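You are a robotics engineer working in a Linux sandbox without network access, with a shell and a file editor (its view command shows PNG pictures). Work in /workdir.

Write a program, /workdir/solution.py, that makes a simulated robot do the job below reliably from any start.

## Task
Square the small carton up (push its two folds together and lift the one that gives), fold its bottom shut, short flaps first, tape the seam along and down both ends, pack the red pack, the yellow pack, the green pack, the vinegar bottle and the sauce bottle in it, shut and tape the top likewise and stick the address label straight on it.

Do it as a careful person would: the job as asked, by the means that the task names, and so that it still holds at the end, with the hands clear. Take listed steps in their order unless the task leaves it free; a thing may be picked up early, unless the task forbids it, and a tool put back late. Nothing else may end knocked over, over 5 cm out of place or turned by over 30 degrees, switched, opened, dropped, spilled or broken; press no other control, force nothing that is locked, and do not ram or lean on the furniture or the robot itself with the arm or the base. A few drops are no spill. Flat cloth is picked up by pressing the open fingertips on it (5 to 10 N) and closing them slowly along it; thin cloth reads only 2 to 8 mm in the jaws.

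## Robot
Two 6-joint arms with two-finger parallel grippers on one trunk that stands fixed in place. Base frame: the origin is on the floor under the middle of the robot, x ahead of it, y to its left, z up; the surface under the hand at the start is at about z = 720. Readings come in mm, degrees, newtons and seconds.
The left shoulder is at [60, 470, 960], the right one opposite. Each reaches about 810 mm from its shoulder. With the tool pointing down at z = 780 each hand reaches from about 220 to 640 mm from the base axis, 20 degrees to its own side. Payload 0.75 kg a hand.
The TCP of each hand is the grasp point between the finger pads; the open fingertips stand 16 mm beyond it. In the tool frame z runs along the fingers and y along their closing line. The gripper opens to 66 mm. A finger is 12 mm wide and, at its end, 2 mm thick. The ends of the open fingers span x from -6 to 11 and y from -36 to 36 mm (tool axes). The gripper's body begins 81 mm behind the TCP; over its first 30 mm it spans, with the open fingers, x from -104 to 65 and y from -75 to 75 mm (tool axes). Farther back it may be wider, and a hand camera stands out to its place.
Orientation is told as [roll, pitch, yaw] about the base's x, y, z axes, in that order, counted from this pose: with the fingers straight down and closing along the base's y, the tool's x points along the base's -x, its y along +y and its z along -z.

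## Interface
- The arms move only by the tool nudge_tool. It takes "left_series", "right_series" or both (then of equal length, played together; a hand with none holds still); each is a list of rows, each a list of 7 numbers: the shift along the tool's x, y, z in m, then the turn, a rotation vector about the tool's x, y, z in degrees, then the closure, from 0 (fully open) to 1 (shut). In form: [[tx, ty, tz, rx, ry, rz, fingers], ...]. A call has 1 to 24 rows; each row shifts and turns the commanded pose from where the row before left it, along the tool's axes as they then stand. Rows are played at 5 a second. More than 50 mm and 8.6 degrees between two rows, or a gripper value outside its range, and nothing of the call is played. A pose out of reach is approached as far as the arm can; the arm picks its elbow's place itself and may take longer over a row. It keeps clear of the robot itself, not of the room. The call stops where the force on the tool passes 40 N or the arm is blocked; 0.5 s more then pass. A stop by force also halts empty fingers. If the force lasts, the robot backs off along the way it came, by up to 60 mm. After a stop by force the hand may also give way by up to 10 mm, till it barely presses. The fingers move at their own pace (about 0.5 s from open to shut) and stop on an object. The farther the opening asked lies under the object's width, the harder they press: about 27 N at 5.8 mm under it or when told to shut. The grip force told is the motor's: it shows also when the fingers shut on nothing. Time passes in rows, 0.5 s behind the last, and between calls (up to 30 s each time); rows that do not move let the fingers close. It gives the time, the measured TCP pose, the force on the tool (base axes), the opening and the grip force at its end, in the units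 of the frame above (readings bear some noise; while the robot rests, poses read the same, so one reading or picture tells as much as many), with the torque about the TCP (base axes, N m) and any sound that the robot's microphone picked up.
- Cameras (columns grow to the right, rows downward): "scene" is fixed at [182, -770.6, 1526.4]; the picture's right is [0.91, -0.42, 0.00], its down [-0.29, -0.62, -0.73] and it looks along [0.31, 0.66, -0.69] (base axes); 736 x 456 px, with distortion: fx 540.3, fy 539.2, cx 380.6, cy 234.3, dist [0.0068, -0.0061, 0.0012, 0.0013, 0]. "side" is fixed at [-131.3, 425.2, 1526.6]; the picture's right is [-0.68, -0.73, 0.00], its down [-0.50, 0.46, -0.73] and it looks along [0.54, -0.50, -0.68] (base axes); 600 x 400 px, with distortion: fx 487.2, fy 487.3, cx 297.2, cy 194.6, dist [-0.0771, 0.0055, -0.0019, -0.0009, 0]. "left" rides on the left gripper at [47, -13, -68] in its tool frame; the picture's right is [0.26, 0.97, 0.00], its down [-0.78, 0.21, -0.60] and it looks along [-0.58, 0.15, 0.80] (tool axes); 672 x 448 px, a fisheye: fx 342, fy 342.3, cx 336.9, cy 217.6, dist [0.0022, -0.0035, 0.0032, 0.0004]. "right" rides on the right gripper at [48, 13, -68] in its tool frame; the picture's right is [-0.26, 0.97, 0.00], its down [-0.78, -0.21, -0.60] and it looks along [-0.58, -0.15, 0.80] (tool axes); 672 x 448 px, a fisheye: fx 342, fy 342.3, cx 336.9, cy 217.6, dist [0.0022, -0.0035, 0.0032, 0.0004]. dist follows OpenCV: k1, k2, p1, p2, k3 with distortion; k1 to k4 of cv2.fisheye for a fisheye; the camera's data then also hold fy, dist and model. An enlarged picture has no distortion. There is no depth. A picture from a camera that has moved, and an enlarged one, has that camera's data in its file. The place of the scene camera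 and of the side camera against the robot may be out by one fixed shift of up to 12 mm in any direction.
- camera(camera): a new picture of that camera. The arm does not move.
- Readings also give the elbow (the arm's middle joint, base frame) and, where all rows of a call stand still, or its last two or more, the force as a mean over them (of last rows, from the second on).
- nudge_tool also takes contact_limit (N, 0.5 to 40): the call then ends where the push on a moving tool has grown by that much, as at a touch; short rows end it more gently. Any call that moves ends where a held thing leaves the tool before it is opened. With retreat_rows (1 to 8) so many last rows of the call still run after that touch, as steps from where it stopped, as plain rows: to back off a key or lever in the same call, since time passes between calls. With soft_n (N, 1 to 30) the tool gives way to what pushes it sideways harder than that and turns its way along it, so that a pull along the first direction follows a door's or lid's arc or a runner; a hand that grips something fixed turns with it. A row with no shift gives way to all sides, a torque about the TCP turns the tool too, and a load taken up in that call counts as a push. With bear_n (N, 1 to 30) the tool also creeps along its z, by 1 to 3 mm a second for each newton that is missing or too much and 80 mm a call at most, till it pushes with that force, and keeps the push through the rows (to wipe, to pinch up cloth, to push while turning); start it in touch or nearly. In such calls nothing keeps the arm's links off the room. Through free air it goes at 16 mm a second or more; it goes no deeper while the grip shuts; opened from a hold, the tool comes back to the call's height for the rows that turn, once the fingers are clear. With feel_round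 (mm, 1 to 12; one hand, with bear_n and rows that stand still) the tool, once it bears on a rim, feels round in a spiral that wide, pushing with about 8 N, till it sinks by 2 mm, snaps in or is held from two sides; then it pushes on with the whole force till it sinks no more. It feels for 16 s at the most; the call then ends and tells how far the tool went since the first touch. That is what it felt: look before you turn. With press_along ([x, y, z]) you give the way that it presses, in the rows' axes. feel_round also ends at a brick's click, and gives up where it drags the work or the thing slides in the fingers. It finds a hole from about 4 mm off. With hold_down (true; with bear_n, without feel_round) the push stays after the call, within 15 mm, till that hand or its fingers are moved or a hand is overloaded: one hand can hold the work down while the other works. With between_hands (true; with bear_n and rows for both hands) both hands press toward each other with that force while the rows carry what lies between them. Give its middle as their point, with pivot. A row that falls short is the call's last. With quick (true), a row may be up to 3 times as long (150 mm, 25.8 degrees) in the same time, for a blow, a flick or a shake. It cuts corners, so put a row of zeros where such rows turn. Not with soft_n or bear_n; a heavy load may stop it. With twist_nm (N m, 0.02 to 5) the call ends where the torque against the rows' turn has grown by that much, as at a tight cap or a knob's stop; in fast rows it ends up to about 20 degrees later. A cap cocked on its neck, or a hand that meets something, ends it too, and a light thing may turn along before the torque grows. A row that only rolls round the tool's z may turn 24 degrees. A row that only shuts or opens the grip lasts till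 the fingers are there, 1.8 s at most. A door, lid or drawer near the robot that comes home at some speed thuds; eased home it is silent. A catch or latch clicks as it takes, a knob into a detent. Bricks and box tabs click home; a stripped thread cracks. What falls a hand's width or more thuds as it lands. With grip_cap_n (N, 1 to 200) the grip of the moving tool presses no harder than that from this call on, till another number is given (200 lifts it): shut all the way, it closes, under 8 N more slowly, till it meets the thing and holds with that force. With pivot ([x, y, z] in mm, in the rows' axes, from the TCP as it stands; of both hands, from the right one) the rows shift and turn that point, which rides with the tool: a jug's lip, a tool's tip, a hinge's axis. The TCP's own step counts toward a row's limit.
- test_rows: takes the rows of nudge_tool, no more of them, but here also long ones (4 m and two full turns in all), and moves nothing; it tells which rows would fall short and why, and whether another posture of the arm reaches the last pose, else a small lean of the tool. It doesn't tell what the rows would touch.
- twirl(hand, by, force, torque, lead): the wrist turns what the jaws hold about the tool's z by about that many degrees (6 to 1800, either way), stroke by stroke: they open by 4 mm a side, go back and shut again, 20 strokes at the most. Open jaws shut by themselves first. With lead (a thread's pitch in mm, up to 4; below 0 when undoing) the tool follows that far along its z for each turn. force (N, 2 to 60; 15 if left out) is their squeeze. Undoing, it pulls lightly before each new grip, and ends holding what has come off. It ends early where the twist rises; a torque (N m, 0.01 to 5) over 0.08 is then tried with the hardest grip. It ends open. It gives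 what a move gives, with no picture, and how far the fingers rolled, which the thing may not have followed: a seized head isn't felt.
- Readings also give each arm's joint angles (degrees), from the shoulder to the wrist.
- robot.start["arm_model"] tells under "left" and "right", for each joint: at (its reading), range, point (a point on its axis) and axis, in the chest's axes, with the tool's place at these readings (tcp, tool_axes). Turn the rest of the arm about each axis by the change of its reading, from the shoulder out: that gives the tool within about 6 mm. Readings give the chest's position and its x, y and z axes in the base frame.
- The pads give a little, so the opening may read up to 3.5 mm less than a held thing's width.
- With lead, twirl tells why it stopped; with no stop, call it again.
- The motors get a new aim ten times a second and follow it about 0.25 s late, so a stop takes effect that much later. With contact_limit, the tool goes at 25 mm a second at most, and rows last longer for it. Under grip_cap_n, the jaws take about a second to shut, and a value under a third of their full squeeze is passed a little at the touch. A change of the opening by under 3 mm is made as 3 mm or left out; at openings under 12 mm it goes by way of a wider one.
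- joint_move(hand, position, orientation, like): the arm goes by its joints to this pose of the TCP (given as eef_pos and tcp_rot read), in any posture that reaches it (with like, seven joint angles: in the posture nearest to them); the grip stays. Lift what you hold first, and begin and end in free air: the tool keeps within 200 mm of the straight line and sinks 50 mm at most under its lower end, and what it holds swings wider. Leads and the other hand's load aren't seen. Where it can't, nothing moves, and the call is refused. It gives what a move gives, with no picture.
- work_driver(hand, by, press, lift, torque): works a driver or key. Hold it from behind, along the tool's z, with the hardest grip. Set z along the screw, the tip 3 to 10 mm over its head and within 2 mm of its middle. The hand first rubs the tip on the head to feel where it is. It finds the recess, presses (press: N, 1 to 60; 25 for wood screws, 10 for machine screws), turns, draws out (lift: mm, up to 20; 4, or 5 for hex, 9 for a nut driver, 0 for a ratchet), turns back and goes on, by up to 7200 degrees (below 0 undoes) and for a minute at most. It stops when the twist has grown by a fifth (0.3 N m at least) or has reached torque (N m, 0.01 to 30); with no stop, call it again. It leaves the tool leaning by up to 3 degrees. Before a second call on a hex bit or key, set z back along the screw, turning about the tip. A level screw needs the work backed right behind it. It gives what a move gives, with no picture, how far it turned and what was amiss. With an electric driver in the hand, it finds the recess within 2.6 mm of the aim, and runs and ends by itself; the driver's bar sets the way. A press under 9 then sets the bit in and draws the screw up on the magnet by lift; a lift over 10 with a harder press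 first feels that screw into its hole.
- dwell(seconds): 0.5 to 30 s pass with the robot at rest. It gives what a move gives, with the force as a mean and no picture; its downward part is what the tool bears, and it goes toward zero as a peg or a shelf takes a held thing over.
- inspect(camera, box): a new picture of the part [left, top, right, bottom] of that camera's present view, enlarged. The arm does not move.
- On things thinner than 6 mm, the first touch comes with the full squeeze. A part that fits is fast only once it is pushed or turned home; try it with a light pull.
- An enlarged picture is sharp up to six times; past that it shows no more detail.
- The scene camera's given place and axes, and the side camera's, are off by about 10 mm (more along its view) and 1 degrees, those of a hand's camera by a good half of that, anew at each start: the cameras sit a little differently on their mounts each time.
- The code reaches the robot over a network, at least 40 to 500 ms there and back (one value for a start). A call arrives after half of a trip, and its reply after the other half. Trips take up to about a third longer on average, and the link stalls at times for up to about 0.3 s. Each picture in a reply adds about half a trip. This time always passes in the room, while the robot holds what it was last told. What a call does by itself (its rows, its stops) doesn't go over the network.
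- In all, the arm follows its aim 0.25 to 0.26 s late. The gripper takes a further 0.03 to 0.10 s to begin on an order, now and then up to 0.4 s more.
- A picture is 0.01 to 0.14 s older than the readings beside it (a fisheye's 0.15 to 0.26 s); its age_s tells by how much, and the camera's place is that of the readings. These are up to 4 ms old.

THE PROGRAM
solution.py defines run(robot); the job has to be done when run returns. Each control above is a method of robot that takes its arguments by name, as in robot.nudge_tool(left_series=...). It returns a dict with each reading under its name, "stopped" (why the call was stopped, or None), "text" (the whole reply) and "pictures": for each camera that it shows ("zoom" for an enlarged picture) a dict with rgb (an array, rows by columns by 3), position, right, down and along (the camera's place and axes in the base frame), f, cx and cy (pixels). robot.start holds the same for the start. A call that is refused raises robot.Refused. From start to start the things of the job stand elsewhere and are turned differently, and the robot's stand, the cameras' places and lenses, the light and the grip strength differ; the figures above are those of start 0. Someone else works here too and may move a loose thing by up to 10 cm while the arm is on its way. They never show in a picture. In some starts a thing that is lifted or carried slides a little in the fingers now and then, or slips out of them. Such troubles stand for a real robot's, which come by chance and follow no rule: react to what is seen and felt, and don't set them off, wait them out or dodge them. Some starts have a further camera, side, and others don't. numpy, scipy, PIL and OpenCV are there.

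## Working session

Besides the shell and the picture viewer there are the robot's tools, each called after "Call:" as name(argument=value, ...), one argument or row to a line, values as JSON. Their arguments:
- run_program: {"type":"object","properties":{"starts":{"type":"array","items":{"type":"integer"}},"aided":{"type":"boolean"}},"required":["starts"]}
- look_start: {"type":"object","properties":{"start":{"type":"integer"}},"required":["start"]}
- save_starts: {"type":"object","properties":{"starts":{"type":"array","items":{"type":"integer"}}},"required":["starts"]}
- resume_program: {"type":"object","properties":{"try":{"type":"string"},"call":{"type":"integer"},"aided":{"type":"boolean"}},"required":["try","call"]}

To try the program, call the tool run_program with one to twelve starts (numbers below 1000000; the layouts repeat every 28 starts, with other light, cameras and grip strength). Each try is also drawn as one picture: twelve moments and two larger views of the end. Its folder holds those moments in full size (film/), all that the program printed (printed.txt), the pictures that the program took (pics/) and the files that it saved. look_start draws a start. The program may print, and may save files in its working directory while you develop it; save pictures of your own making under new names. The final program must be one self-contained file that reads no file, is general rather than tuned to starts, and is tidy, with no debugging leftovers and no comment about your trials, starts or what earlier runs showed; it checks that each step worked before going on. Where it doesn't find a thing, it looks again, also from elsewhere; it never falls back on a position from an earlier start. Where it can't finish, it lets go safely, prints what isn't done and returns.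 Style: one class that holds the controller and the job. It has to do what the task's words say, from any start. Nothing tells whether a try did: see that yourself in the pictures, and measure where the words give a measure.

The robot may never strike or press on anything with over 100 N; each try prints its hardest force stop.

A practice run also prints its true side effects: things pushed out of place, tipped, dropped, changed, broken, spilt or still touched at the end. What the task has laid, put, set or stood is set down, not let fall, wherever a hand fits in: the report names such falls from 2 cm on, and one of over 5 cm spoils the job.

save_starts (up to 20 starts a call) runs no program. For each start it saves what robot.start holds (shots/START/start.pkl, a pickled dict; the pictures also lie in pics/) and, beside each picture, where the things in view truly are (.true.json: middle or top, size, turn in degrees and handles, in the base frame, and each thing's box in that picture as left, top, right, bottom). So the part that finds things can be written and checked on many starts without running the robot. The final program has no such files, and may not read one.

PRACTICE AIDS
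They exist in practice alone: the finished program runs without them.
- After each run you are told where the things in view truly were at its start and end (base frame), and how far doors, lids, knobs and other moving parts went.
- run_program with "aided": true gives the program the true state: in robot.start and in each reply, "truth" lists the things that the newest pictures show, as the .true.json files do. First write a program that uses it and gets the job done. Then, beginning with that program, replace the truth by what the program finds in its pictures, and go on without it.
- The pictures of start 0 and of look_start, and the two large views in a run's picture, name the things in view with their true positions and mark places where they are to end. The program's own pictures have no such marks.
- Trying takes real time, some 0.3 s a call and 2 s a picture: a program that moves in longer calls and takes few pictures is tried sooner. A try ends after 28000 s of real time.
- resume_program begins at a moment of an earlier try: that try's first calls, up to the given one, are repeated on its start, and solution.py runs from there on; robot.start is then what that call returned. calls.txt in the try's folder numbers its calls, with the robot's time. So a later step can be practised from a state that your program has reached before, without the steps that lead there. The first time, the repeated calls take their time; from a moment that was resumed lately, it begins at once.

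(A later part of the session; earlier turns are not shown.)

```bash
cd /workdir; cat src/m_hold.py src/m_tape.py; sed -n 395,411p runs/107_start201/log.txt | cut -c1-260; sed -n 408,422p runs/107_start212/log.txt | cut -c1-260; sed -n 100,180p runs/107_start213/log.txt | cut -c1-220
```

```text
    # ------------------------------------------------------------------ holding things

    def seize(self, hand, name, grip, points, widths):
        """Shuts a hand on a thing. `grip` is the tool's pose in its frame; the jaws have to stop within `widths`."""
        self.drive({hand: [self.goal[hand]] * 5}, opening={hand: 0})
        self.note(('gripped', name, self.reply[hand + '_width']), [hand])  # dev
        if not widths[0] <= self.reply[hand + '_width'] <= widths[1]:
            self.drive({hand: [self.goal[hand]] * 4}, opening={hand: 36})
            raise Trouble(f'the {name} is not in the jaws')
        self.taken[hand], self.held[hand] = (name, self.things.pop(name), grip, widths[0]), place(inv(grip), points)

    def put(self, hand, spot, height):
        """Brings what a hand holds down to a spot from a height, sets it down and draws the hand up again."""
        name, _, grip, _ = self.taken[hand]
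        target = spot @ grip
        self.travel({hand: pose(height * Z) @ target})
        self.settle({hand: pose(height * Z) @ target})
        self.inhand(hand)  # dev
        self.move({hand: pose(22 * Z) @ target}, step=14, free=True)
        if self.lag(hand) > 9:
            raise Trouble(f'something is in the way of the {name}')
        self.settle({hand: pose(18 * Z) @ target})
        self.touch_down(hand)
        if self.has_lost(hand):
            raise Trouble(f'the {name} has slipped from the jaws')
        target[2, 3] = self.tool(hand)[2, 3] - 1
        self.load[hand] = NO_LOAD
        self.move({hand: target}, rows=2)
        self.note(('down', round(target[2, 3] - (spot @ grip)[2, 3])), [hand])  # dev
        self.drive({hand: [self.goal[hand]] * 4}, opening={hand: OPENING if name == 'gun' else 34})
        self.forget(hand, spot)
        self.move({hand: pose(24 * Z) @ target}, step=8)
        self.move({hand: pose(max(60, height - 90) * Z) @ target}, step=20, free=True)

    def has_lost(self, hand):
        """Whether what a hand held is gone. It is then taken to lie under the hand."""
        name, home, grip, least = self.taken[hand]
        if self.reply[hand + '_width'] >= least:
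            return False
        T = self.tool(hand) @ inv(grip)
        self.forget(hand, level(*T[:2, 3], TABLE, yaw_of(home if name == 'gun' else T)))
        return True

    def forget(self, hand, spot):
        """Notes that what a hand held is now at a spot."""
        self.things[self.taken.pop(hand)[0]] = spot
        self.load[hand], self.held[hand] = NO_LOAD, np.zeros((0, 3))

    def put_back(self, hand):
        if not self.has_lost(hand):
            self.put(hand, self.taken[hand][1], 60)

    def let_go(self):
        """Ends all pushing, draws the hands back and sets down what they hold."""
        steps = [lambda: self.move({h: self.tool(h) for h in HANDS}, rows=3, push=dict.fromkeys(HANDS, NO_PUSH))]
        steps += [lambda h=h: self.draw_back(h) for h in HANDS]
        steps += [lambda h=h: self.put_back(h) for h in self.taken] + [lambda h=h: self.rest(h) for h in HANDS]
        for step in steps:
            try:
                step()
            except Exception as trouble:
                print('While letting go:', trouble)

    def draw_back(self, hand):
        """Takes a hand out of close quarters by the straight way that gives most room."""
        T, bend = self.wanted(hand), np.sign(self.goal[hand][4])
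        ways = [inverse(hand, between(T, pose(far * unit(way)) @ T, 8), bend)
                for far in (70, 35) for way in (Z - T[:3, 2], Z, -T[:3, 2], Z + SIDE[hand] * Y, Z - X)]
        ways = [way for way in ways if joint_room(way) > -8]
        if ways:
            rooms = [self.clearance({hand: way}, self.obstacles()).clip(max=25).sum() for way in ways]
            self.drive({hand: ways[np.argmax(rooms)]})
    # ------------------------------------------------------------------ taping

    @staticmethod
    def gun_grip(lean):
        """Tool pose in the gun's frame. The gun's weight turns it in the jaws till its tail rests on the hand."""
        return pose((-42, -17, 25), axes((sin(lean), 0, -cos(lean)), y=-Y))

    @staticmethod
    def gun_on_box(way):
        """Poses of the gun in the box's level frame along rows of the roller's way."""
        way = np.asarray(way, float)
        return touching(np.outer(way[:, 0], X) + np.outer(way[:, 1], Z), rot(Y, way[:, 2]) @ rot(X, 90), ROLLER)

    @staticmethod
    def side_hold():
        """The left hand on the far flap, clear of the gun."""
        inward = rot(Z, -58) @ X
        return touching((-15, 58, 70), axes(inward * tan(53) - Z, x=inward), END_TIP)

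    def take_gun(self):
        """Picks the gun up with the right hand."""
        gun = self.hover('gun', {'right': pose(70 * Z) @ self.gun_grip(48)}, OPENING)
        self.settle({'right': gun @ self.gun_grip(48)})
        self.seize('right', 'gun', self.gun_grip(52), GUN_POINTS, (16, 28))
        self.load['right'] = (3.7, place(inv(self.gun_grip(52)), (30, -5, 29)))
        self.shift({'right': 40 * Z}, step=6)
        self.shift({'right': 60 * Z}, step=15)

    def roll_tape(self, box, way, until=None):
        """Runs the roller along a part of its way, or till a sound comes. True if it came.

        The left hand takes half of the thrust. Where the roller sinks in farther than planned or drifts
        aside, the way is shifted. Stretches on which no tape is heard to unwind are noted.
        """
        grip = self.taken['right'][2]
        roller, across = pose(place(inv(grip), ROLLER)), box[:3, 1]
        for stop in way:
            force, gun = self.firmness * box[:3, :3] @ [stop[3], 0, stop[4]], box @ self.gun_on_box([stop])[0]
            inward, self.heard = force / max(length(force), 5), ''
            self.sunk *= force.any()
            target = pose(self.sunk * inward + self.aside * across + GUN_GIVE * (force @ gun[:3, 1]) * gun[:3, 1])
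            start, target = self.wanted('right') @ roller, target @ gun @ grip @ roller
            far = gap(start, target)[0]
            rows = max(3, int(far / (7 if force.any() else 16)))
            self.follow({'right': between(start, target, rows) @ inv(roller), 'left': [self.wanted('left')] * rows},
                        push={'right': (force, roller[:3, 3]), 'left': (-20 * Z - force * [0.5, 0.5, 0], TIP)})
            miss = (self.tool('right') @ roller - target)[:3, 3]
            self.sunk = np.clip(self.sunk + 0.7 * (length(force) > 5) * miss @ inward, -12, 12)
            self.aside = np.clip(self.aside - 0.4 * (self.aside + miss @ across), -6, 6)
            self.silence.append(0 if 'rip' in self.heard else self.silence[-1] + far)
            self.gunnote((np.array(stop), round(self.sunk)), box, grip)  # dev
            if until and until in self.heard:
                return True
        return False

    def sight_gun(self):
        """The left hand's camera, which looks along the seam, shows how the gun has shifted in the jaws."""
        name, home, grip, least = self.taken['right']
        T, _, support = self.fit(name, self.photos('left'), self.tool('right') @ inv(grip), 0, (6, 1, 8, 1, 5, 0.5))
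        print('   grip %.2f'%support,place(grip@inv(self.tool('right'))@T,ROLLER)-ROLLER,rotvec((grip@inv(self.tool('right'))@T)[:3,:3]))  # dev
        if support > 0.08:
            self.taken['right'] = (name, home, inv(T) @ self.tool('right'), least)

    def start_tape(self, box):
        """Presses the roller on the right end, under the seam, till the tape sticks there."""
        self.travel({'right': box @ self.gun_on_box(TAPE_WAY['show'])[0] @ self.taken['right'][2]})
        for _ in range(3):
            self.aside = 0.0
            self.roll_tape(box, TAPE_WAY['show'][1:])
            self.sight_gun()
            if self.roll_tape(box, TAPE_WAY['stick'], until='rip'):
                return
            self.roll_tape(box, TAPE_WAY['stick'][:1])
        raise Trouble('the tape does not stick')

    def tape_seam(self):
        """Holds the long flaps shut and tapes up one end, along the seam and down the other end.

        The tape rips off its roll as long as it sticks, and snaps when the gun is tipped onto its blade.
        """
        self.bring_to_station()
        self.rest('left')
        self.take_gun()
        box = self.shut_flaps()
        self.start_tape(box)
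        self.silence = [0.0]
        self.roll_tape(box, TAPE_WAY['up'] + TAPE_WAY['along'])
        self.shift({'left': 8 * Z}, rows=4, push={'left': NO_PUSH})
        self.shift({'left': 30 * Z}, opening={'left': 16})
        self.travel({'left': pose(35 * Z) @ box @ self.side_hold()})
        self.move({'left': box @ self.side_hold()}, rows=5)
        self.move({'left': box @ self.side_hold()}, rows=3, push={'left': (-20 * Z, TIP)})
        self.roll_tape(box, TAPE_WAY['on'] + TAPE_WAY['down'])
        unbroken = max(self.silence) < 85
        print('silence', round(max(self.silence)))  # dev
        self.roll_tape(box, TAPE_WAY['cut'], until='snap')
        self.roll_tape(box, TAPE_WAY['off'])
        self.shift({'left': 8 * Z}, rows=4, push={'left': NO_PUSH})
        self.shift({'left': 50 * Z})
        self.rest('left')
        for T in self.gun_on_box(TAPE_WAY['back']):
            self.move({'right': box @ T @ self.taken['right'][2]}, free=True)
        self.put_back('right')
        if not (unbroken and self.is_taped()):
            self.firmness = 1.15
            raise Trouble('the tape does not lie along the seam and down both ends')

    def is_taped(self):
        """Looks at the box from both ends, for tape on the seam and on the upper 35 mm of each end."""
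        yaw, views = yaw_of(self.things['box']), []
        for turn, far in ((0, 340), (25, 370)):
            bearings = {'left': yaw + 180 + turn, 'right': yaw - turn}
            views += self.look(self.things['box'][:3, 3] + 30 * Z, far, bearings, 42)
            if len(views) < 2 or not self.find_box(views, (40, 40)):
                views += self.look_for('box', *HANDS)
            box, shares = self.frame('box'), []
            for way, normal in ((((-100, 0, 70), (100, 0, 70)), Z), (((-112, 0, 62), (-112, 0, 33)), -X),
                                (((112, 0, 62), (112, 0, 33)), X)):
                points = place(box, along([way], 4)[0])
                facing = [view for view in views if unit(view['pose'][:3, 3] - points[0]) @ box[:3, :3] @ normal > 0.15]
                match = np.fmax.reduce(likeness(seen_at(facing, points), 'tape')) if facing else np.zeros(0)
                shares.append((np.sum(match > 0.15) + 0.1) / (np.sum(match >= 0) + 0.1))
                self.tapenote(facing, box, way)  # dev
            print('taped', np.array(shares))  # dev
            if min(shares) > 0.7:
                return True
        return False
      1008 2 l e[-0.8 -0.2 -3. ] F[-7 -2 -6] r e[ 0.8 -0.5  1.3] F[10 -5 -2] | btf:90 ftf:90 lbf:90 ltf:90 lw:90 rbf:90 rtf:90 rw:90 c[417, -59, 807] -42 89
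      1009 8 l e[-0.   0.9 -2.1] F[-8 -1 -5] r e[1.4 0.7 0.7] F[ 9 -5 -1] | btf:90 ftf:90 lbf:90 ltf:90 lw:90 rbf:90 rtf:90 rw:90 c[417, -37, 806] -42 89
      1010 down l e[1.1 2.  5. ] F[-21   3   9] r e[2.5 1.3 3.9] F[12 -4  2] | btf:90 ftf:90 lbf:90 ltf:90 lw:90 rbf:90 rtf:90 rw:90 c[418, -37, 790] -42 89
   leap left 1016 [ 54.1  16.9 105.2  16.3  14.7  34.8] [ 0.1 -0.3  0.2  1.2 -0.1 -1.2]
   saw box [1020, 1021] 0.26 at [370 -92 791] -41 moved [ 0.4 -4.9  0.8] 1.6 err [1.3 1.  0.8] 1.3 sh 0 [90 90 90 90 90 90 90 90] | btf:90 ftf:90 ltf:90 lw:90 rtf:90 rw:90
label (40, 1, 2, 9, 55)
   saw label [1030] 0.45 at [ 344 -374  797] -80 moved [1.5 1.3 0.9] 0.3 err [7.2 3.2 2.1] 0.2
      1033 shut [-0.9 -6.2 14.9] yaw 0 tilt 10 [795.0, 828.0] r e[-1.9 -1.9  0.8] w0.0
      1039 off [  1.7 -54.4  86.9] yaw 0 tilt 53 [840.0, 929.0] r e[-0.2  0.9  2.1] w0.0
bed 0.00
      1050 hover [ 6.  14.5 44.2] yaw 0 tilt 53 [861.0, 949.0] l e[ 0.8 -3.5  1.7] w65.5 r e[ 0.8 -0.  -1.8] w0.0
   SHORT 1065 left hand out of reach, approached as far as the arm can row 1 (row 1: the arm would meet the other arm; short by 9.0 mm and 1.0 degrees)
   at call 1065 in drive < follow < move < lay_label < stick_label
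Trouble in sticking the label on: a move fell short
   STOP 1067 stopped in row 8 (left hand): the force on the tool passed its limit at 40 N (the readings are from after the stop) (hand on the other arm);
While letting go: a move ended early (stopped in row 8 (left hand): the force on the tool passed its limit at 40 N (the readings are from after the stop) (hand on the other arm); the commanded pose is now the measured one)
   saw box [1073, 1074] 0.25 at [314 -89 792] -34 moved [-56.    2.6   0.8] 7.1 err [3.8 4.2 1.6] 0.5 sh 0 [90 90 90 90 90 90 90 90] | btf:90 ftf:90 ltf:90 lw:90 rtf:90 rw:90
== 13 sticking the label on call 1067 t 1464 cpu 104
   saw label [1071, 1074] 0.42 at [ 599 -320  799] -92 moved [-0.1  0.   2.3] 0.4 err [-2.  -0.6  3.7] -0.2
label (40, -1, 22, 9, 55)
   saw label [1080] 0.40 at [ 599 -319  796] -92 moved [ 0.2  0.6 -2.3] -0.2 err [-1.7 -0.   1.4] -0.3
      1083 shut [-0.3  7.7 11.6] yaw -1 tilt 0 [795.0, 822.0] r e[-2.1  0.1 -0. ] w0.0
      1089 off [  1.8 -45.2  79.6] yaw -1 tilt 54 [831.0, 921.0] r e[-0.4 -0.8 -1.1] w0.0
bed 0.00
      1105 hover [ 2.1 18.9 40.1] yaw 0 tilt 53 [860.0, 948.0] l e[ 0.8 -3.  -0.1] w66.0 r e[ 0.1 -0.3 -0.4] w0.0
   SHORT 1116 left hand out of reach, approached as far as the arm can row 2 (row 2: the arm would meet the other arm; short by 10.0 mm and 1.0 degrees)
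   at call 1116 in drive < follow < move < settle < come_down < lay_label < stick_label
Trouble in sticking the label on: a move fell short
   STOP 1117 stopped in row 2 (left hand): the arm was blocked (hand on the other arm); the commanded pose is now the measured one
   SHORT 1117 left hand out of reach, approached as far as the arm can row 1 (row 1: the arm would meet the other arm; short by 7.0 mm and 1.0 degrees)
While letting go: a move ended early (stopped in row 2 (left hand): the arm was blocked (hand on the other arm); the commanded pose is now the measured one)
   MISS box [1125, 1126] 0.17 at [ 391 -101  795] -44 moved [-38.1  44.7   1. ] -2.6 err [17.5 24.9  4.9] -0.3 sh 0 [90 90 90 90 90 90 90 90] | btf:90 fbf:90 ftf:90 ltf:90 lw:90 rtf:90 rw:90
   saw gun [232] 0.25 at [ 542 -482  717] 13 moved [ 1.1  1.8 -0.6] -0.5 err [ 6.9  7.7 -2.6] 1.2
      235 ('gripped', 'gun', 21.7) r e[ 0.9 -0.7 -0.2] F[-3  2 -4] | ftf:1 lbf:87 rbf:87 c[327, -147, 864] -44 90
   saw box [241] 0.38 at [380 -88 866] -44 moved [-3.4  0.9  3.3] -1.3 err [1.  5.4 2.1] 0.1 sh 0 [-3  0 -1  0 87 87 50 48] | bbf:50 fbf:49 lbf:87 lw:90 rbf:87
      252 [152 100  82   0   0] 0 roller [152.3   0.9  99.5] F [ 3  7 -1] w 21.7 | 325, -149, 864] -44 90
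   grip 0.27 [-3.8 -0.6  0.3] [ 0.2  1.2 -0. ]
      255 [150  12  82   0   0] 0 roller [152.2   0.2  18.2] F [ 1 -1 -2] w 21.7 | 325, -149, 864] -44 90
      256 [134  12  82   0   0] 0 roller [133.8   0.5  12.7] F [ 2  7 -2] w 21.7 | 325, -149, 864] -44 90
      257 [124  12  82  -6   0] 4 roller [108.8   2.2  12.7] F [ 6  6 -4] w 22.9 | 325, -149, 864] -44 90 heard: rip
      258 [124  56  82  -8   0] 6 roller [104.4  -0.   52.1] F [ 9  2 -8] w 23.4 | 325, -149, 864] -44 90 heard: rip
      259 [124  72  82  -3   0] 6 roller [105.6   0.8  74.7] F [ 1 -5 -6] w 23.0 | 326, -149, 864] -44 90
      260 [122  88  82   0   0] 0 roller [120.9  -1.6  92.7] F [-1 -7 -8] w 21.8 | 326, -149, 864] -44 90
      261 [98 90 82  0  0] 0 roller [96.8 -2.4 89.9] F [ 1  7 -1] w 21.7 | 326, -149, 864] -44 90
      262 [97 83 82  0 -7] -2 roller [97.1 -0.9 85.4] F [1 5 4] w 21.7 | 326, -148, 864] -44 90 heard: rip
      263 [ 94  83  82   0 -11] -3 roller [92.7 -4.9 85.6] F [ 0 -3 -4] w 21.7 | 326, -148, 864] -44 90
      264 [ 67  83  81   0 -11] -3 roller [64.3 -3.5 85.8] F [ 0 -1 -2] w 21.7 | 326, -148, 864] -44 90 heard: rip
      265 [ 40  83  78   0 -11] -3 roller [40.6  2.1 85.6] F [ 1 -4  0] w 21.7 | 326, -148, 864] -44 90 heard: rip
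      272 [ 38  83  78   0 -11] -3 roller [39.4  1.4 85.5] F [0 4 8] w 21.7 | 326, -148, 864] -44 90
      273 [  5  83  67   0 -11] -4 roller [ 0.7  2.5 85.1] F [ 2 -5  3] w 21.8 | 326, -148, 864] -44 90 heard: rip
      274 [-30  83  56   0 -11] -5 roller [-38.2   0.8  82.2] F [ 4 -5  2] w 21.8 | 326, -148, 864] -44 90 heard: rip
      275 [-62  83  47   0 -10] -4 roller [-72.5   0.5  78.7] F [ 4 -5  1] w 22.0 | 326, -148, 864] -44 90 heard: rip
      276 [-98  83  37   0  -9] -3 roller [-108.     1.7   76.6] F [ 7 -7  0] w 22.0 | 326, -148, 864] -44 90 heard: rip
      277 [-116   83   32    0   -1] -3 roller [-121.4    0.4   84.8] F [ 8 -8 -6] w 21.8 | 326, -148, 864] -44 90
   at call 277 in drive < follow < roll_tape < roll_tape < tape_seam
Trouble in taping the bottom: a pose is out of the right arm's reach
   STOP 280 stopped in row 6 (right hand): the force on the tool passed its limit at 40 N (the readings are from after the stop); the commanded pose is 
While letting go: a move ended early (stopped in row 6 (right hand): the force on the tool passed its limit at 40 N (the readings are from after the stop); the commanded pose is now the measured one)
      290 touch r e[0.3 0.4 0.7] F[-2  1  1] | bbf:90 fbf:90 lbf:90 lw:90 rbf:90 c[326, -148, 864] -44 90 heard: rip heard: snap
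      291 touch r e[0.7 0.2 1.1] F[-3  1  0] | bbf:90 fbf:90 lbf:90 lw:90 rbf:90 c[326, -148, 864] -44 90
      292 touch r e[ 1.3  0.3 -1.4] F[ -4   3 -10] | bbf:90 fbf:90 lbf:90 lw:90 rbf:90 c[326, -148, 864] -44 90
      293 touch r e[ 2.9  1.7 -4.4] F[ -8   6 -21] | bbf:90 fbf:90 lbf:90 lw:90 rbf:90 c[326, -148, 864] -44 90
      294 ('down', 3) r e[ 0.7  0.1 -0.1] F[ 4 -2  1] | bbf:90 fbf:90 lbf:90 lw:90 rbf:90 c[326, -148, 864] -44 90
   saw box [303, 304] 0.23 at [383 -87 864] -42 moved [ 1.4  0.9 -0.9] 0.8 err [ 6.5  5.6 -0.5] 1.6 sh 0 [-5  0 -1  0 90 90 90 90] | bbf:90 btf:1 fbf:90 lbf:90 lw:90 rbf:90 rw:90
   saw gun [308, 311] 0.23 at [ 546 -481  720] 14 moved [4.3 1.7 2.3] 0.4 err [ 5.1  5.4 -0.3] 1.6
room 7 0
   saw gun [319] 0.25 at [ 547 -479  719] 14 moved [ 0.9  1.4 -0.4] 0.1 err [ 6.1  6.8 -0.7] 1.7
      324 ('gripped', 'gun', 21.7) r e[-0.7  1.7  1.6] F[1 0 0] | ftf:2 lbf:90 lw:90 c[326, -148, 864] -44 90
   saw box [330] 0.33 at [378 -85 867] -43 moved [-5.3  2.3  3.2] -0.8 err [0.4 8.7 2.7] 0.7 sh 0 [-5  0 -1  0 90 90 90 90] | bbf:90 fbf:90 lbf:90 lw:90
      342 [152 100  82   0   0] 0 roller [151.9  -1.   98.9] F [ 3  7 -1] w 21.7 | 324, -152, 864] -44 90
   grip 0.30 [-0.5 -0.5 -2.3] [ 0.1  1.1 -0. ]
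      345 [150  12  82   0   0] 0 roller [152.    0.6  17.1] F [ 0  0 -3] w 21.7 | 324, -152, 864] -44 90
      346 [134  12  82   0   0] 0 roller [135.9   0.9  14. ] F [ 1  6 -2] w 21.7 | 324, -152, 864] -44 90
      347 [124  12  82  -6   0] 4 roller [109.1   0.8  11.3] F [ 8  6 -3] w 23.2 | 324, -152, 864] -44 90 heard: rip
      348 [124  56  82  -8   0] 4 roller [107.7  -2.3  52.3] F [ 9  2 -8] w 23.4 | 324, -152, 864] -44 90 heard: rip
      349 [124  72  82  -3   0] 4 roller [106.4   1.8  76.1] F [ 1 -6 -6] w 23.1 | 324, -152, 864] -44 90
      350 [122  88  82   0   0] 0 roller [120.8  -1.   91.2] F [-1 -4 -7] w 21.7 | 324, -152, 864] -44 90
      351 [98 90 82  0  0] 0 roller [98.9 -1.5 90.2] F [ 1  8 -2] w 21.7 | 324, -152, 864] -44 90
      352 [97 83 82  0 -7] -2 roller [98.8 -0.8 85. ] F [2 5 5] w 21.8 | 324, -152, 864] -44 90 heard: rip
      353 [ 94  83  82   0 -11] -2 roller [95.1 -5.  85. ] F [ 0 -2 -1] w 21.7 | 324, -152, 864] -44 90
      354 [ 67  83  81   0 -11] -2 roller [65.2 -2.6 85.2] F [0 1 0] w 21.7 | 324, -152, 864] -44 90 heard: rip
      355 [ 40  83  78   0 -11] -3 roller [43.6 -0.4 84.8] F [ 1 -5  4] w 21.7 | 324, -152, 864] -44 90 heard: rip
      362 [ 38  83  78   0 -11] -3 roller [41.1  1.  85.1] F [ 2 -1  2] w 21.7 | 326, -150, 864] -44 90
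      363 [  5  83  67   0 -11] -4 roller [ 2.4  1.6 84.2] F [ 2 -4  3] w 21.8 | 326, -150, 864] -44 90 heard: rip
      364 [-30  83  56   0 -11] -3 roller [-36.5   2.3  80.8] F [ 3 -4  2] w 21.9 | 326, -150, 864] -44 90 heard: rip
      365 [-62  83  47   0 -10] -3 roller [-71.7   1.2  77.9] F [ 5 -4  1] w 22.0 | 326, -150, 864] -44 90 heard: rip
      366 [-98  83  37   0  -9] -1 roller [-106.1    2.2   74.3] F [ 7 -7  0] w 22.1 | 326, -150, 864] -44 90 heard: rip
      367 [-116   83   32    0   -1] -1 roller [-118.6    2.2   83.5] F [ 8 -9 -7] w 21.8 | 326, -150, 864] -44 90
   at call 367 in drive < follow < roll_tape < roll_tape < tape_seam
Trouble in taping the bottom: a pose is out of the right arm's reach
      384 touch r e[ 0.9  0.2 -1.4] F[-3  1  1] | bbf:90 fbf:90 lbf:90 lw:90 c[326, -150, 864] -44 90 heard: snap
      385 touch r e[ 1.1  0.3 -1.5] F[-2  1  1] | bbf:90 fbf:90 lbf:90 lw:90 c[326, -150, 864] -44 90
      386 touch r e[ 1.1 -0.1 -1.5] F[-2  2  1] | bbf:90 fbf:90 lbf:90 lw:90 c[326, -150, 864] -44 90
      387 touch r e[ 0.9  0.  -2. ] F[-2  1  1] | bbf:90 fbf:90 lbf:90 lw:90 c[326, -150, 864] -44 90
      388 touch r e[ 0.9 -0.2 -2. ] F[-4  2 -3] | bbf:90 fbf:90 lbf:90 lw:90 c[326, -150, 864] -44 90
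      389 touch r e[ 2.   0.6 -5.1] F[ -7   5 -15] | bbf:90 fbf:90 lbf:90 lw:90 c[326, -150, 864] -44 90
      390 touch r e[ 3.3  1.5 -8.2] F[-12  10 -32] | bbf:90 fbf:90 lbf:90 lw:90 c[326, -150, 864] -44 90
      391 ('down', -2) r e[ 0.8  0.3 -0. ] F[ 3 -2  7] | bbf:90 fbf:90 lbf:90 lw:90 c[326, -150, 864] -44 90
   saw box [400, 401] 0.22 at [383 -89 864] -43 moved [ 2.9 -3.3 -1.4] 0.3 err [ 6.7  5.6 -0.3] 1.4 sh 0 [-5  0 -1 -1 90 90 90 90] | bbf:90 fbf:90 lbf:90 lw:90 rbf:90 rw:90
   saw gun [405, 408] 0.24 at [ 552 -478  721] 14 moved [4.7 0.7 1.4] -0.2 err [5.7 5.5 0.7] 1.6
room 9 0
   saw gun [416] 0.25 at [ 551 -478  720] 14 moved [-0.3  0.9 -1.1] 0.1 err [ 5.5  6.4 -0.4] 1.6
      419 ('gripped', 'gun', 21.7) r e[ 0.4 -0.1 -0. ] F[-3  1 -3] | ftf:2 lbf:90 lw:90 c[326, -150, 864] -44 90
   saw box [427] 0.35 at [379 -87 866] -43 moved [-4.8  2.3  2. ] -0.6 err [1.3 8.4 1.7] 0.8 sh 0 [-5  0 -1 -1 90 90 90 90] | bbf:90 fbf:90 lbf:90 lw:90
      441 [152 100  82   0   0] 0 roller [152.6  -0.4  99.4] F [ 3  8 -1] w 21.7 | 325, -152, 864] -44 90
   grip 0.24 [-5.8 -0.2  3.7] [ 0.  -9.6 -0. ]
      444 [150  12  82   0   0] 0 roller [150.8  -0.9  13.2] F [ 2  5 -4] w 21.7 | 325, -152, 864] -44 90
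      445 [134  12  82   0   0] 0 roller [134.9   1.1  13.2] F [ 2  5 -5] w 21.7 | 325, -152, 864] -44 90
   STOP 446 stopped in row 3 (right hand): the held thing left the tool; the commanded pose is now the measured one
   at call 446 in drive < follow < roll_tape < roll_tape < start_tape < tape_seam
GIVEN UP taping the bottom a move ended early (stopped in row 3 (right hand): the held thing left the tool; the commanded pose is now the measured one)
FAILED taping the bottom
```

```bash
cd /workdir; cat src/m_carry.py; cat src/d_shapes.py
```

```text
    # ------------------------------------------------------------------ carrying the box between the hands

    def upper_end(self):
        """Which end of the standing box is up: 0 for its top, 1 for its bottom."""
        return int(self.things['box'][2, 2] < 0)

    def note_flaps(self, short, long):
        """Notes the angles at which the upper flaps now stand. Folded flaps hold the box square."""
        flaps = self.flaps.copy()
        flaps[self.upper_end()] = short, short, long, long
        self.note_form(0, flaps)

    def note_form(self, shear, flaps):
        """Notes how far the box is out of square, the angles of all its flaps, and the room that it then takes."""
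        self.shear, self.flaps = shear, flaps
        top, bottom = np.interp(flaps[:, 2:].min(1), [20, 50, 85], [144, 122, 70])
        self.shapes['box'] = ((226, 156, top + bottom), (0, 0, (top - bottom) / 2))

    def box_points(self, spacing):
        size, middle = np.array(self.shapes['box'])
        return block_points(*np.column_stack([middle - size / 2, middle + size / 2]), spacing)

    def box_way(self, box, goal, turn, n):
        """Level frames and box poses on the way to (x, y, yaw), rolled about u by `turn`, just clear of the table."""
        k = np.r_[0, np.linspace(0, 1, n), 1]
        start = np.r_[box[:2, 3], yaw_of(box)]
        track = start + np.outer(k, np.array(goal) - start)
        frames = pose(track * [1, 1, 0], rot(Z, track[:, 2]))
        turns = rot(X, turn * k) @ rot(Z, -start[2]) @ box[:3, :3]
        depth = -(self.box_points(999) @ np.swapaxes(turns, 1, 2))[..., 2].min(1)
        frames[:, 2, 3] = TABLE + depth + np.r_[0, [16] * n, 0]
        return frames, frames @ pose(R=turns), k

    @staticmethod
    def end_touch(hand, grip, turn, k):
        """Tool poses in the box's level frame for a hand that presses on an end wall while the box rolls."""
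        lean, first, last = grip[:3]
        inward, rise = SIDE[hand] * X, 30 * (Z + (turn != 0) * rot(X, -turn) @ Z) + (hand == 'right') * 3 * Z
        R = rot(X, first + (last - first) * k) @ axes(sin(lean) * inward - cos(lean) * Z, x=-inward)
        return touching(rot(X, turn * k) @ rise - 113.5 * inward, R, END_TIP)

    def plan_carry(self, box, goal, turn, least=0):
        """The room that there is for a carry and, if that is more than `least`, the best grips.

        The left hand rolls the box on two fingertips, set aslant so that they also keep it square; the
        right one is a pivot. Both lean far out, where their rubber pads touch the card. A grip is the
        lean, the slant at the beginning and at the end, and the wrist's bend.
        """
        frames, boxes, k = self.box_way(box, goal, turn, 7)
        room = distance(place(boxes, self.box_points(30)), self.obstacles('box', 'table'))[1:].min() + 5
        room = min(room, self.inland(frames[-1, :3, 3]) - 65)
        slants = itertools.product((0, -30, 25), repeat=2) if turn else [(a, a) for a in (0, 20, -20, 35)]
        choices = {'left': [(lean, slant - turn / 2, slant + turn / 2) for lean in (65, 58)
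                            for slant in (-15, 0, -30, 15, -45)],
                   'right': [(lean, *slant) for slant in slants for lean in (58, 64, 54)]}
        grips, own, blocks = {}, block(np.eye(4), *self.shapes['box']), self.obstacles('box')
        self.dbg={'box':round(room)}  # dev
        for hand in HANDS:
            if room <= least:
                break
            tools = frames @ np.array([self.end_touch(hand, grip, turn, k) for grip in choices[hand]])
            points = hand_points(0 if turn and hand == 'right' else OPENING, 30)
            outward = -SIDE[hand] * frames[[0, -1], :3, 0]
            beside, above = (pose(way) @ tools[:, [0, -1]] for way in (11 * outward, 20 * outward + 40 * Z))
            paths = np.concatenate([above[:, :1], beside[:, :1], tools, beside[:, 1:], above[:, 1:]], axis=1)
            scores = np.minimum([ease(hand, paths, points, blocks, bend) for bend in (1, -1)],
                                distance(place((inv(boxes) @ tools)[:, 1::3], points), [own]).min(1) + 20).T
            self.dbg[hand]=round(scores.max())  # dev
            best = np.minimum(scores, 22).argmax()
            grips[hand], room = (*choices[hand][best // 2], 1 - 2 * int(best % 2)), min(room, scores.max())
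        return room, grips

    def carry(self, goal, turn):
        """Takes the box between the hands, rolls it and sets it down at (x, y, yaw)."""
        room, grips = self.plan_carry(self.things['box'], goal, turn)
        print('carry', goal, turn, round(room), grips)  # dev
        if room <= 0:
            raise Trouble('there is no room to turn the carton')
        openings = {'left': OPENING, 'right': 0 if turn else OPENING}
        above = {h: pose((-20 * SIDE[h], 0, 40)) @ self.end_touch(h, grips[h], turn, np.zeros(())) for h in HANDS}
        self.travel({h: inverse(h, self.frame('box') @ above[h], grips[h][3]) for h in HANDS}, openings)
        self.confirm('box', *HANDS)
        frames, boxes, k = self.box_way(self.things['box'], goal, turn, 25 if turn else 13)
        tools = {h: frames @ self.end_touch(h, grips[h], turn, k) for h in HANDS}

        def at(i, out=0.0, up=0.0):
            return {h: pose(up * Z - out * SIDE[h] * frames[i, :3, 0]) @ tools[h][i] for h in HANDS}

        def squeeze(i, force):
            return {h: (SIDE[h] * force * frames[i, :3, 0], END_TIP) for h in HANDS}

        self.move(at(0, 13), free=True)
        self.settle(at(0, 8))
        self.move(at(0), rows=3, push=squeeze(0, 2))
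        self.move(at(0), rows=4, push=squeeze(0, 14))
        self.note('squeezed')  # dev
        self.rolls = sorted({0, turn})
        self.move(at(1, up=4), rows=4)
        self.note('lifted')  # dev
        for i in range(2, len(k) - 1, 6):
            self.follow({h: pose(4 * Z) @ tools[h][i:i + 6] for h in HANDS}, push=squeeze(i + 5, 14))
            self.note(i, frame=frames[i + 5])  # dev
            if k[i + 5] > 0.4:
                self.things['box'], self.rolls = boxes[-1], sorted({0, -turn})
        self.move(at(-1, up=-2), rows=6)
        self.note('down', frame=frames[-1])  # dev
        self.move(at(-1), rows=4, push=squeeze(-1, 0))
        self.move(at(-1, 11), step=6)
        self.move(at(-1, 20, 40), step=14, free=True)
        self.look_for('box', *HANDS)
        self.rolls = [0]
        if gap(self.things['box'], boxes[-1])[1] > 45:
            raise Trouble('the carton slipped')

    def plan_rolls(self, turn, goal):
        """The room for bringing the box to (x, y, yaw), rolled by `turn`, and the carries: one, or two with a stop."""
        box = self.things['box']
        best = (self.plan_carry(box, goal, turn)[0] + 4 if abs(turn) < 180 else 0, [(goal, turn)])
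        stops = itertools.product((30, 60, 0, 90, -30), (0, 40, -40), (-80, -65, -50))
        pairs = ((-90, -90), (90, 90)) if abs(turn) == 180 else {(turn, 0), (0, turn)}
        for turns, (dx, dy, yaw) in itertools.product(pairs, stops):
            if best[0] > 14:
                break
            stop = np.r_[(box[:2, 3] + goal[:2]) / 2 + (dx, dy), yaw]
            room = self.plan_carry(box, stop, turns[0], best[0])[0]
            if room > best[0]:
                stopped = self.box_way(box, stop, turns[0], 2)[1][-1]
                room = min(room, self.plan_carry(stopped, goal, turns[1], best[0])[0])
            if room > best[0]:
                best = (room, [(stop, turns[0]), (goal, turns[1])])
        return best

    def station_room(self, frames):
        """How well the hands, the gun and the box itself fit in if the box is worked on in these level frames."""
        frames, blocks, gunless = frames[:, None], self.obstacles('box'), self.obstacles('box', 'gun')
        feet = place(frames[:, 0], block_points((-113, 113), (-78, 78), (0, 0), 26))
        feet[..., 2] = TABLE + 12
        guns, hand = self.gun_on_box(sum(TAPE_WAY.values(), [])), hand_points(OPENING, 18)
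        stowing = [pose((u, w, z), rot(Y, tilt) @ rot(Z, -90)) @ self.top_grip(name, lean, offset)
                   for name, (u, w, tilt, lean, offset) in STOWAGE.items() for z in (-64, 158)]
        ways = [(h, stroke) for h in HANDS for stroke in self.flap_strokes(h)]
        ways += [('left', [pose(50 * Z) @ T, T]) for T in (self.hold_touch(90), self.side_hold())]
        ways += [('right', guns @ self.gun_grip(52))]
        ways += [('right', stowing[k:k + 2]) for k in range(0, 10, 2) if frames[0, 0, 2, 3] < TABLE + 100]
        rooms = [ease(h, frames @ np.array(way), hand, gunless if len(way) > 9 else blocks) for h, way in ways]
        rooms += [distance(feet, self.obstacles('box', 'table')) + 4, self.inland(frames[:, 0, :3, 3]) - 72,
                  distance(place(frames @ guns, GUN_POINTS), self.obstacles('box', 'gun', 'table')).min(1) + 14]
        return np.min(rooms, axis=0)

    def stations(self, height):
        """Places (x, y, yaw) to work on a box whose middle is at a height, best first, and the room at each.

        The upright box stands more to the right, which leaves room beside it for handing the goods over.
        """
        places = np.array(list(itertools.product(range(325, 431, 15), range(-175, -54, 15), (-45, -41, -36))), float)
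        rooms = self.station_room(pose(places * [1, 1, 0] + height * Z, rot(Z, places[:, 2])))
        order = np.argsort(-rooms + (height < TABLE + 100) * np.maximum(places[:, 1] + 135, 0) / 5)
        return places[order], rooms[order]

    def shift_box(self, turn, places, rooms):
        """Carries the box to the first of the places that it can well be brought to, or else to the best."""
        best, tried = (0, None), []
        for goal, room in zip(places, rooms):
            if room > best[0] + 2 and best[0] < 6 and all(length(goal[:2] - other) > 25 for other in tried):
                tried.append(goal[:2])
                way_room, carries = self.plan_rolls(turn, goal)
                best = max(best, (min(room, way_room), carries), key=lambda way: way[0])
        if not best[1]:
            raise Trouble('there is no room to work on the carton')
        print('station',best[1][-1][0],round(best[0]))  # dev
        for goal, turn in best[1]:
            self.carry(goal, turn)

    def bring_to_station(self):
        """Shifts the standing box if it stands where the hands do not fit in."""
        for _ in range(2):
            here = self.station_room(self.frame('box')[None])[0]
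            places, rooms = self.stations(self.things['box'][2, 3]) if here < 4 else (None, [0])
            print('room',round(here),round(rooms[0]))  # dev
            if here > rooms[0] - 6:
                return
            self.shift_box(0, places, rooms)

    def stand_box(self, up):
        """Stands the box at a work place with its top up (1) or down (-1)."""
        top = (inv(self.frame('box')) @ self.things['box'])[:3, 2]
        turn = 90 * round(wrap(90 * up - atan(top[2], top[1])) / 90)
        size, middle = self.shapes['box']
        if turn:
            self.shift_box(turn, *self.stations(TABLE + size[2] / 2 - up * middle[2]))


def block_points(x, y, z, spacing):
    grids = [np.linspace(a, b, max(2, round((b - a) / spacing) + 1)) for a, b in (x, y, z)]
    points = np.array(list(itertools.product(*grids)))
    return points[np.any((points == points.min(0)) | (points == points.max(0)), axis=1)]


GRIPPER_BODY = np.concatenate([block_points((-22, 22), (-77, 77), (-102, -75), 24),
                               block_points((-104, -58), (-23, 23), (-140, -97), 24),
                               block_points((42, 65), (-26, 26), (-98, -66), 26),
                               block_points((-33, 33), (-33, 33), (-225, -110), 33)])
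GUN_POINTS = np.concatenate([block_points((-153, -22), (-29, -5), (14, 44), 30),
                             block_points((110, 153), (-62, -15), (0, 58), 30),
                             [(40 + 55 * cos(a), 7.5 + 55 * sin(a), z) for a in range(0, 360, 30) for z in (0, 56)]])


def finger_points(opening, first=0):
    """Points on the fingers' edges (tool frame), from `first` mm behind their ends."""
    back = np.array([d for d in (0, 8, 18, 30, 45, 60, 75, 90) if d >= first], float)
    wide, thick = np.minimum(0.21 * back, 15), np.minimum(1.5 + 0.43 * back, 32)
    return np.concatenate([np.column_stack([x, side * (opening / 2 + y + 0 * back), 16 - back])
                           for x in (-3 - wide, 9 + wide) for y in (0, thick) for side in (1, -1)])


def hand_points(opening, first=0):
    return np.concatenate([finger_points(opening, first), GRIPPER_BODY])


def block(T, size, middle=(0, 0, 0)):
    """An obstacle: a block of the given size about a point of a frame."""
    return inv(T @ pose(middle)), np.array(size, float) / 2


def outside(points, T, half):
    d = np.abs(points @ T[:3, :3].T + T[:3, 3]) - half
    return length(np.maximum(d, 0)) + np.minimum(d.max(-1), 0)


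def distance(points, blocks, most=60.0):
    """Least distance of points (..., n, 3) from the blocks, if under `most`; below zero inside."""
    least, middle = np.full(points.shape[:-2], most), points.mean(-2)
    radius = length(points - middle[..., None, :]).max(-1)
    for each in blocks:
        close = outside(middle, *each) - radius < least
        least[close] = np.minimum(least[close], outside(points[close], *each).min(-1))
    return least


def joint_room(q):
    """Degrees left to a joint limit or a straight wrist, or mm to full stretch, for each path (..., n, 6)."""
    reach = (UPPER_ARM + FOREARM) * (1 - cos(np.maximum(q[..., 2] - atan(ELBOW_OFFSET, UPPER_ARM), 0) / 2))
    room = np.minimum(q - LOW, HIGH - q).min(-1)
    room = np.min([room, np.abs(q[..., 4]) - 8, reach - 3], axis=0).min(-1)
    if q.shape[-2] > 1:
        room = np.minimum(room, 100 - np.abs(np.diff(q, axis=-2)).max(axis=(-1, -2)))
    return np.nan_to_num(room, nan=-99)


TABLE_TOP = block(pose((600, 0, TABLE - 50)), (1000, 2000, 100))
ROBOT_STAND = block(pose((0, 0, 635)), (350, 1200, 400))
HAND_BALLS = np.array([[0, 0, -190, 40], [0, 0, -140, 38], [0, 0, -90, 30], [0, 52, -88, 30], [0, -52, -88, 30],
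                       [-80, 0, -118, 36], [52, 0, -82, 28], [0, 36, -45, 26], [0, -36, -45, 26], [3, 0, 0, 22]])


def arm_balls(hand, q):
    """Middles and radii of balls that cover an arm."""
    points, _, T = chain(hand, q)
    k = np.linspace(0, 1, 6)[:-1, None]
    links = [points[..., [i], :] * (1 - k) + points[..., [i + 1], :] * k for i in (1, 2)]
    return np.concatenate(links + [place(T, HAND_BALLS[:, :3])], axis=-2), np.r_[[50] * 6, [42] * 4, HAND_BALLS[:, 3]]


def apart(left, right):
    """Distance between the arms at given joint angles."""
    (a, radii), (b, _) = arm_balls('left', np.nan_to_num(left)), arm_balls('right', np.nan_to_num(right))
    return (length(a[..., :, None, :] - b[..., None, :, :]) - radii - radii[:, None]).min(axis=(-1, -2))


def ease(hand, poses, points, blocks, bend=1):
    """How well paths of tool poses (..., n, 4, 4) fit: the lesser of clearance and twice the joints' room."""
    poses = np.asarray(poses)
    score = np.array(2.0 * joint_room(inverse(hand, poses, bend)))
    good = score > 0
    score[good] = np.minimum(score[good], distance(place(poses[good], points), blocks).min(-1))
    return score


def touching(point, R, tip):
    """Tool pose with orientation R that puts `tip` (tool frame) at a point."""
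    return pose(np.asarray(point, float) - np.einsum('...ij,...j->...i', R, np.asarray(tip, float)), R)
```

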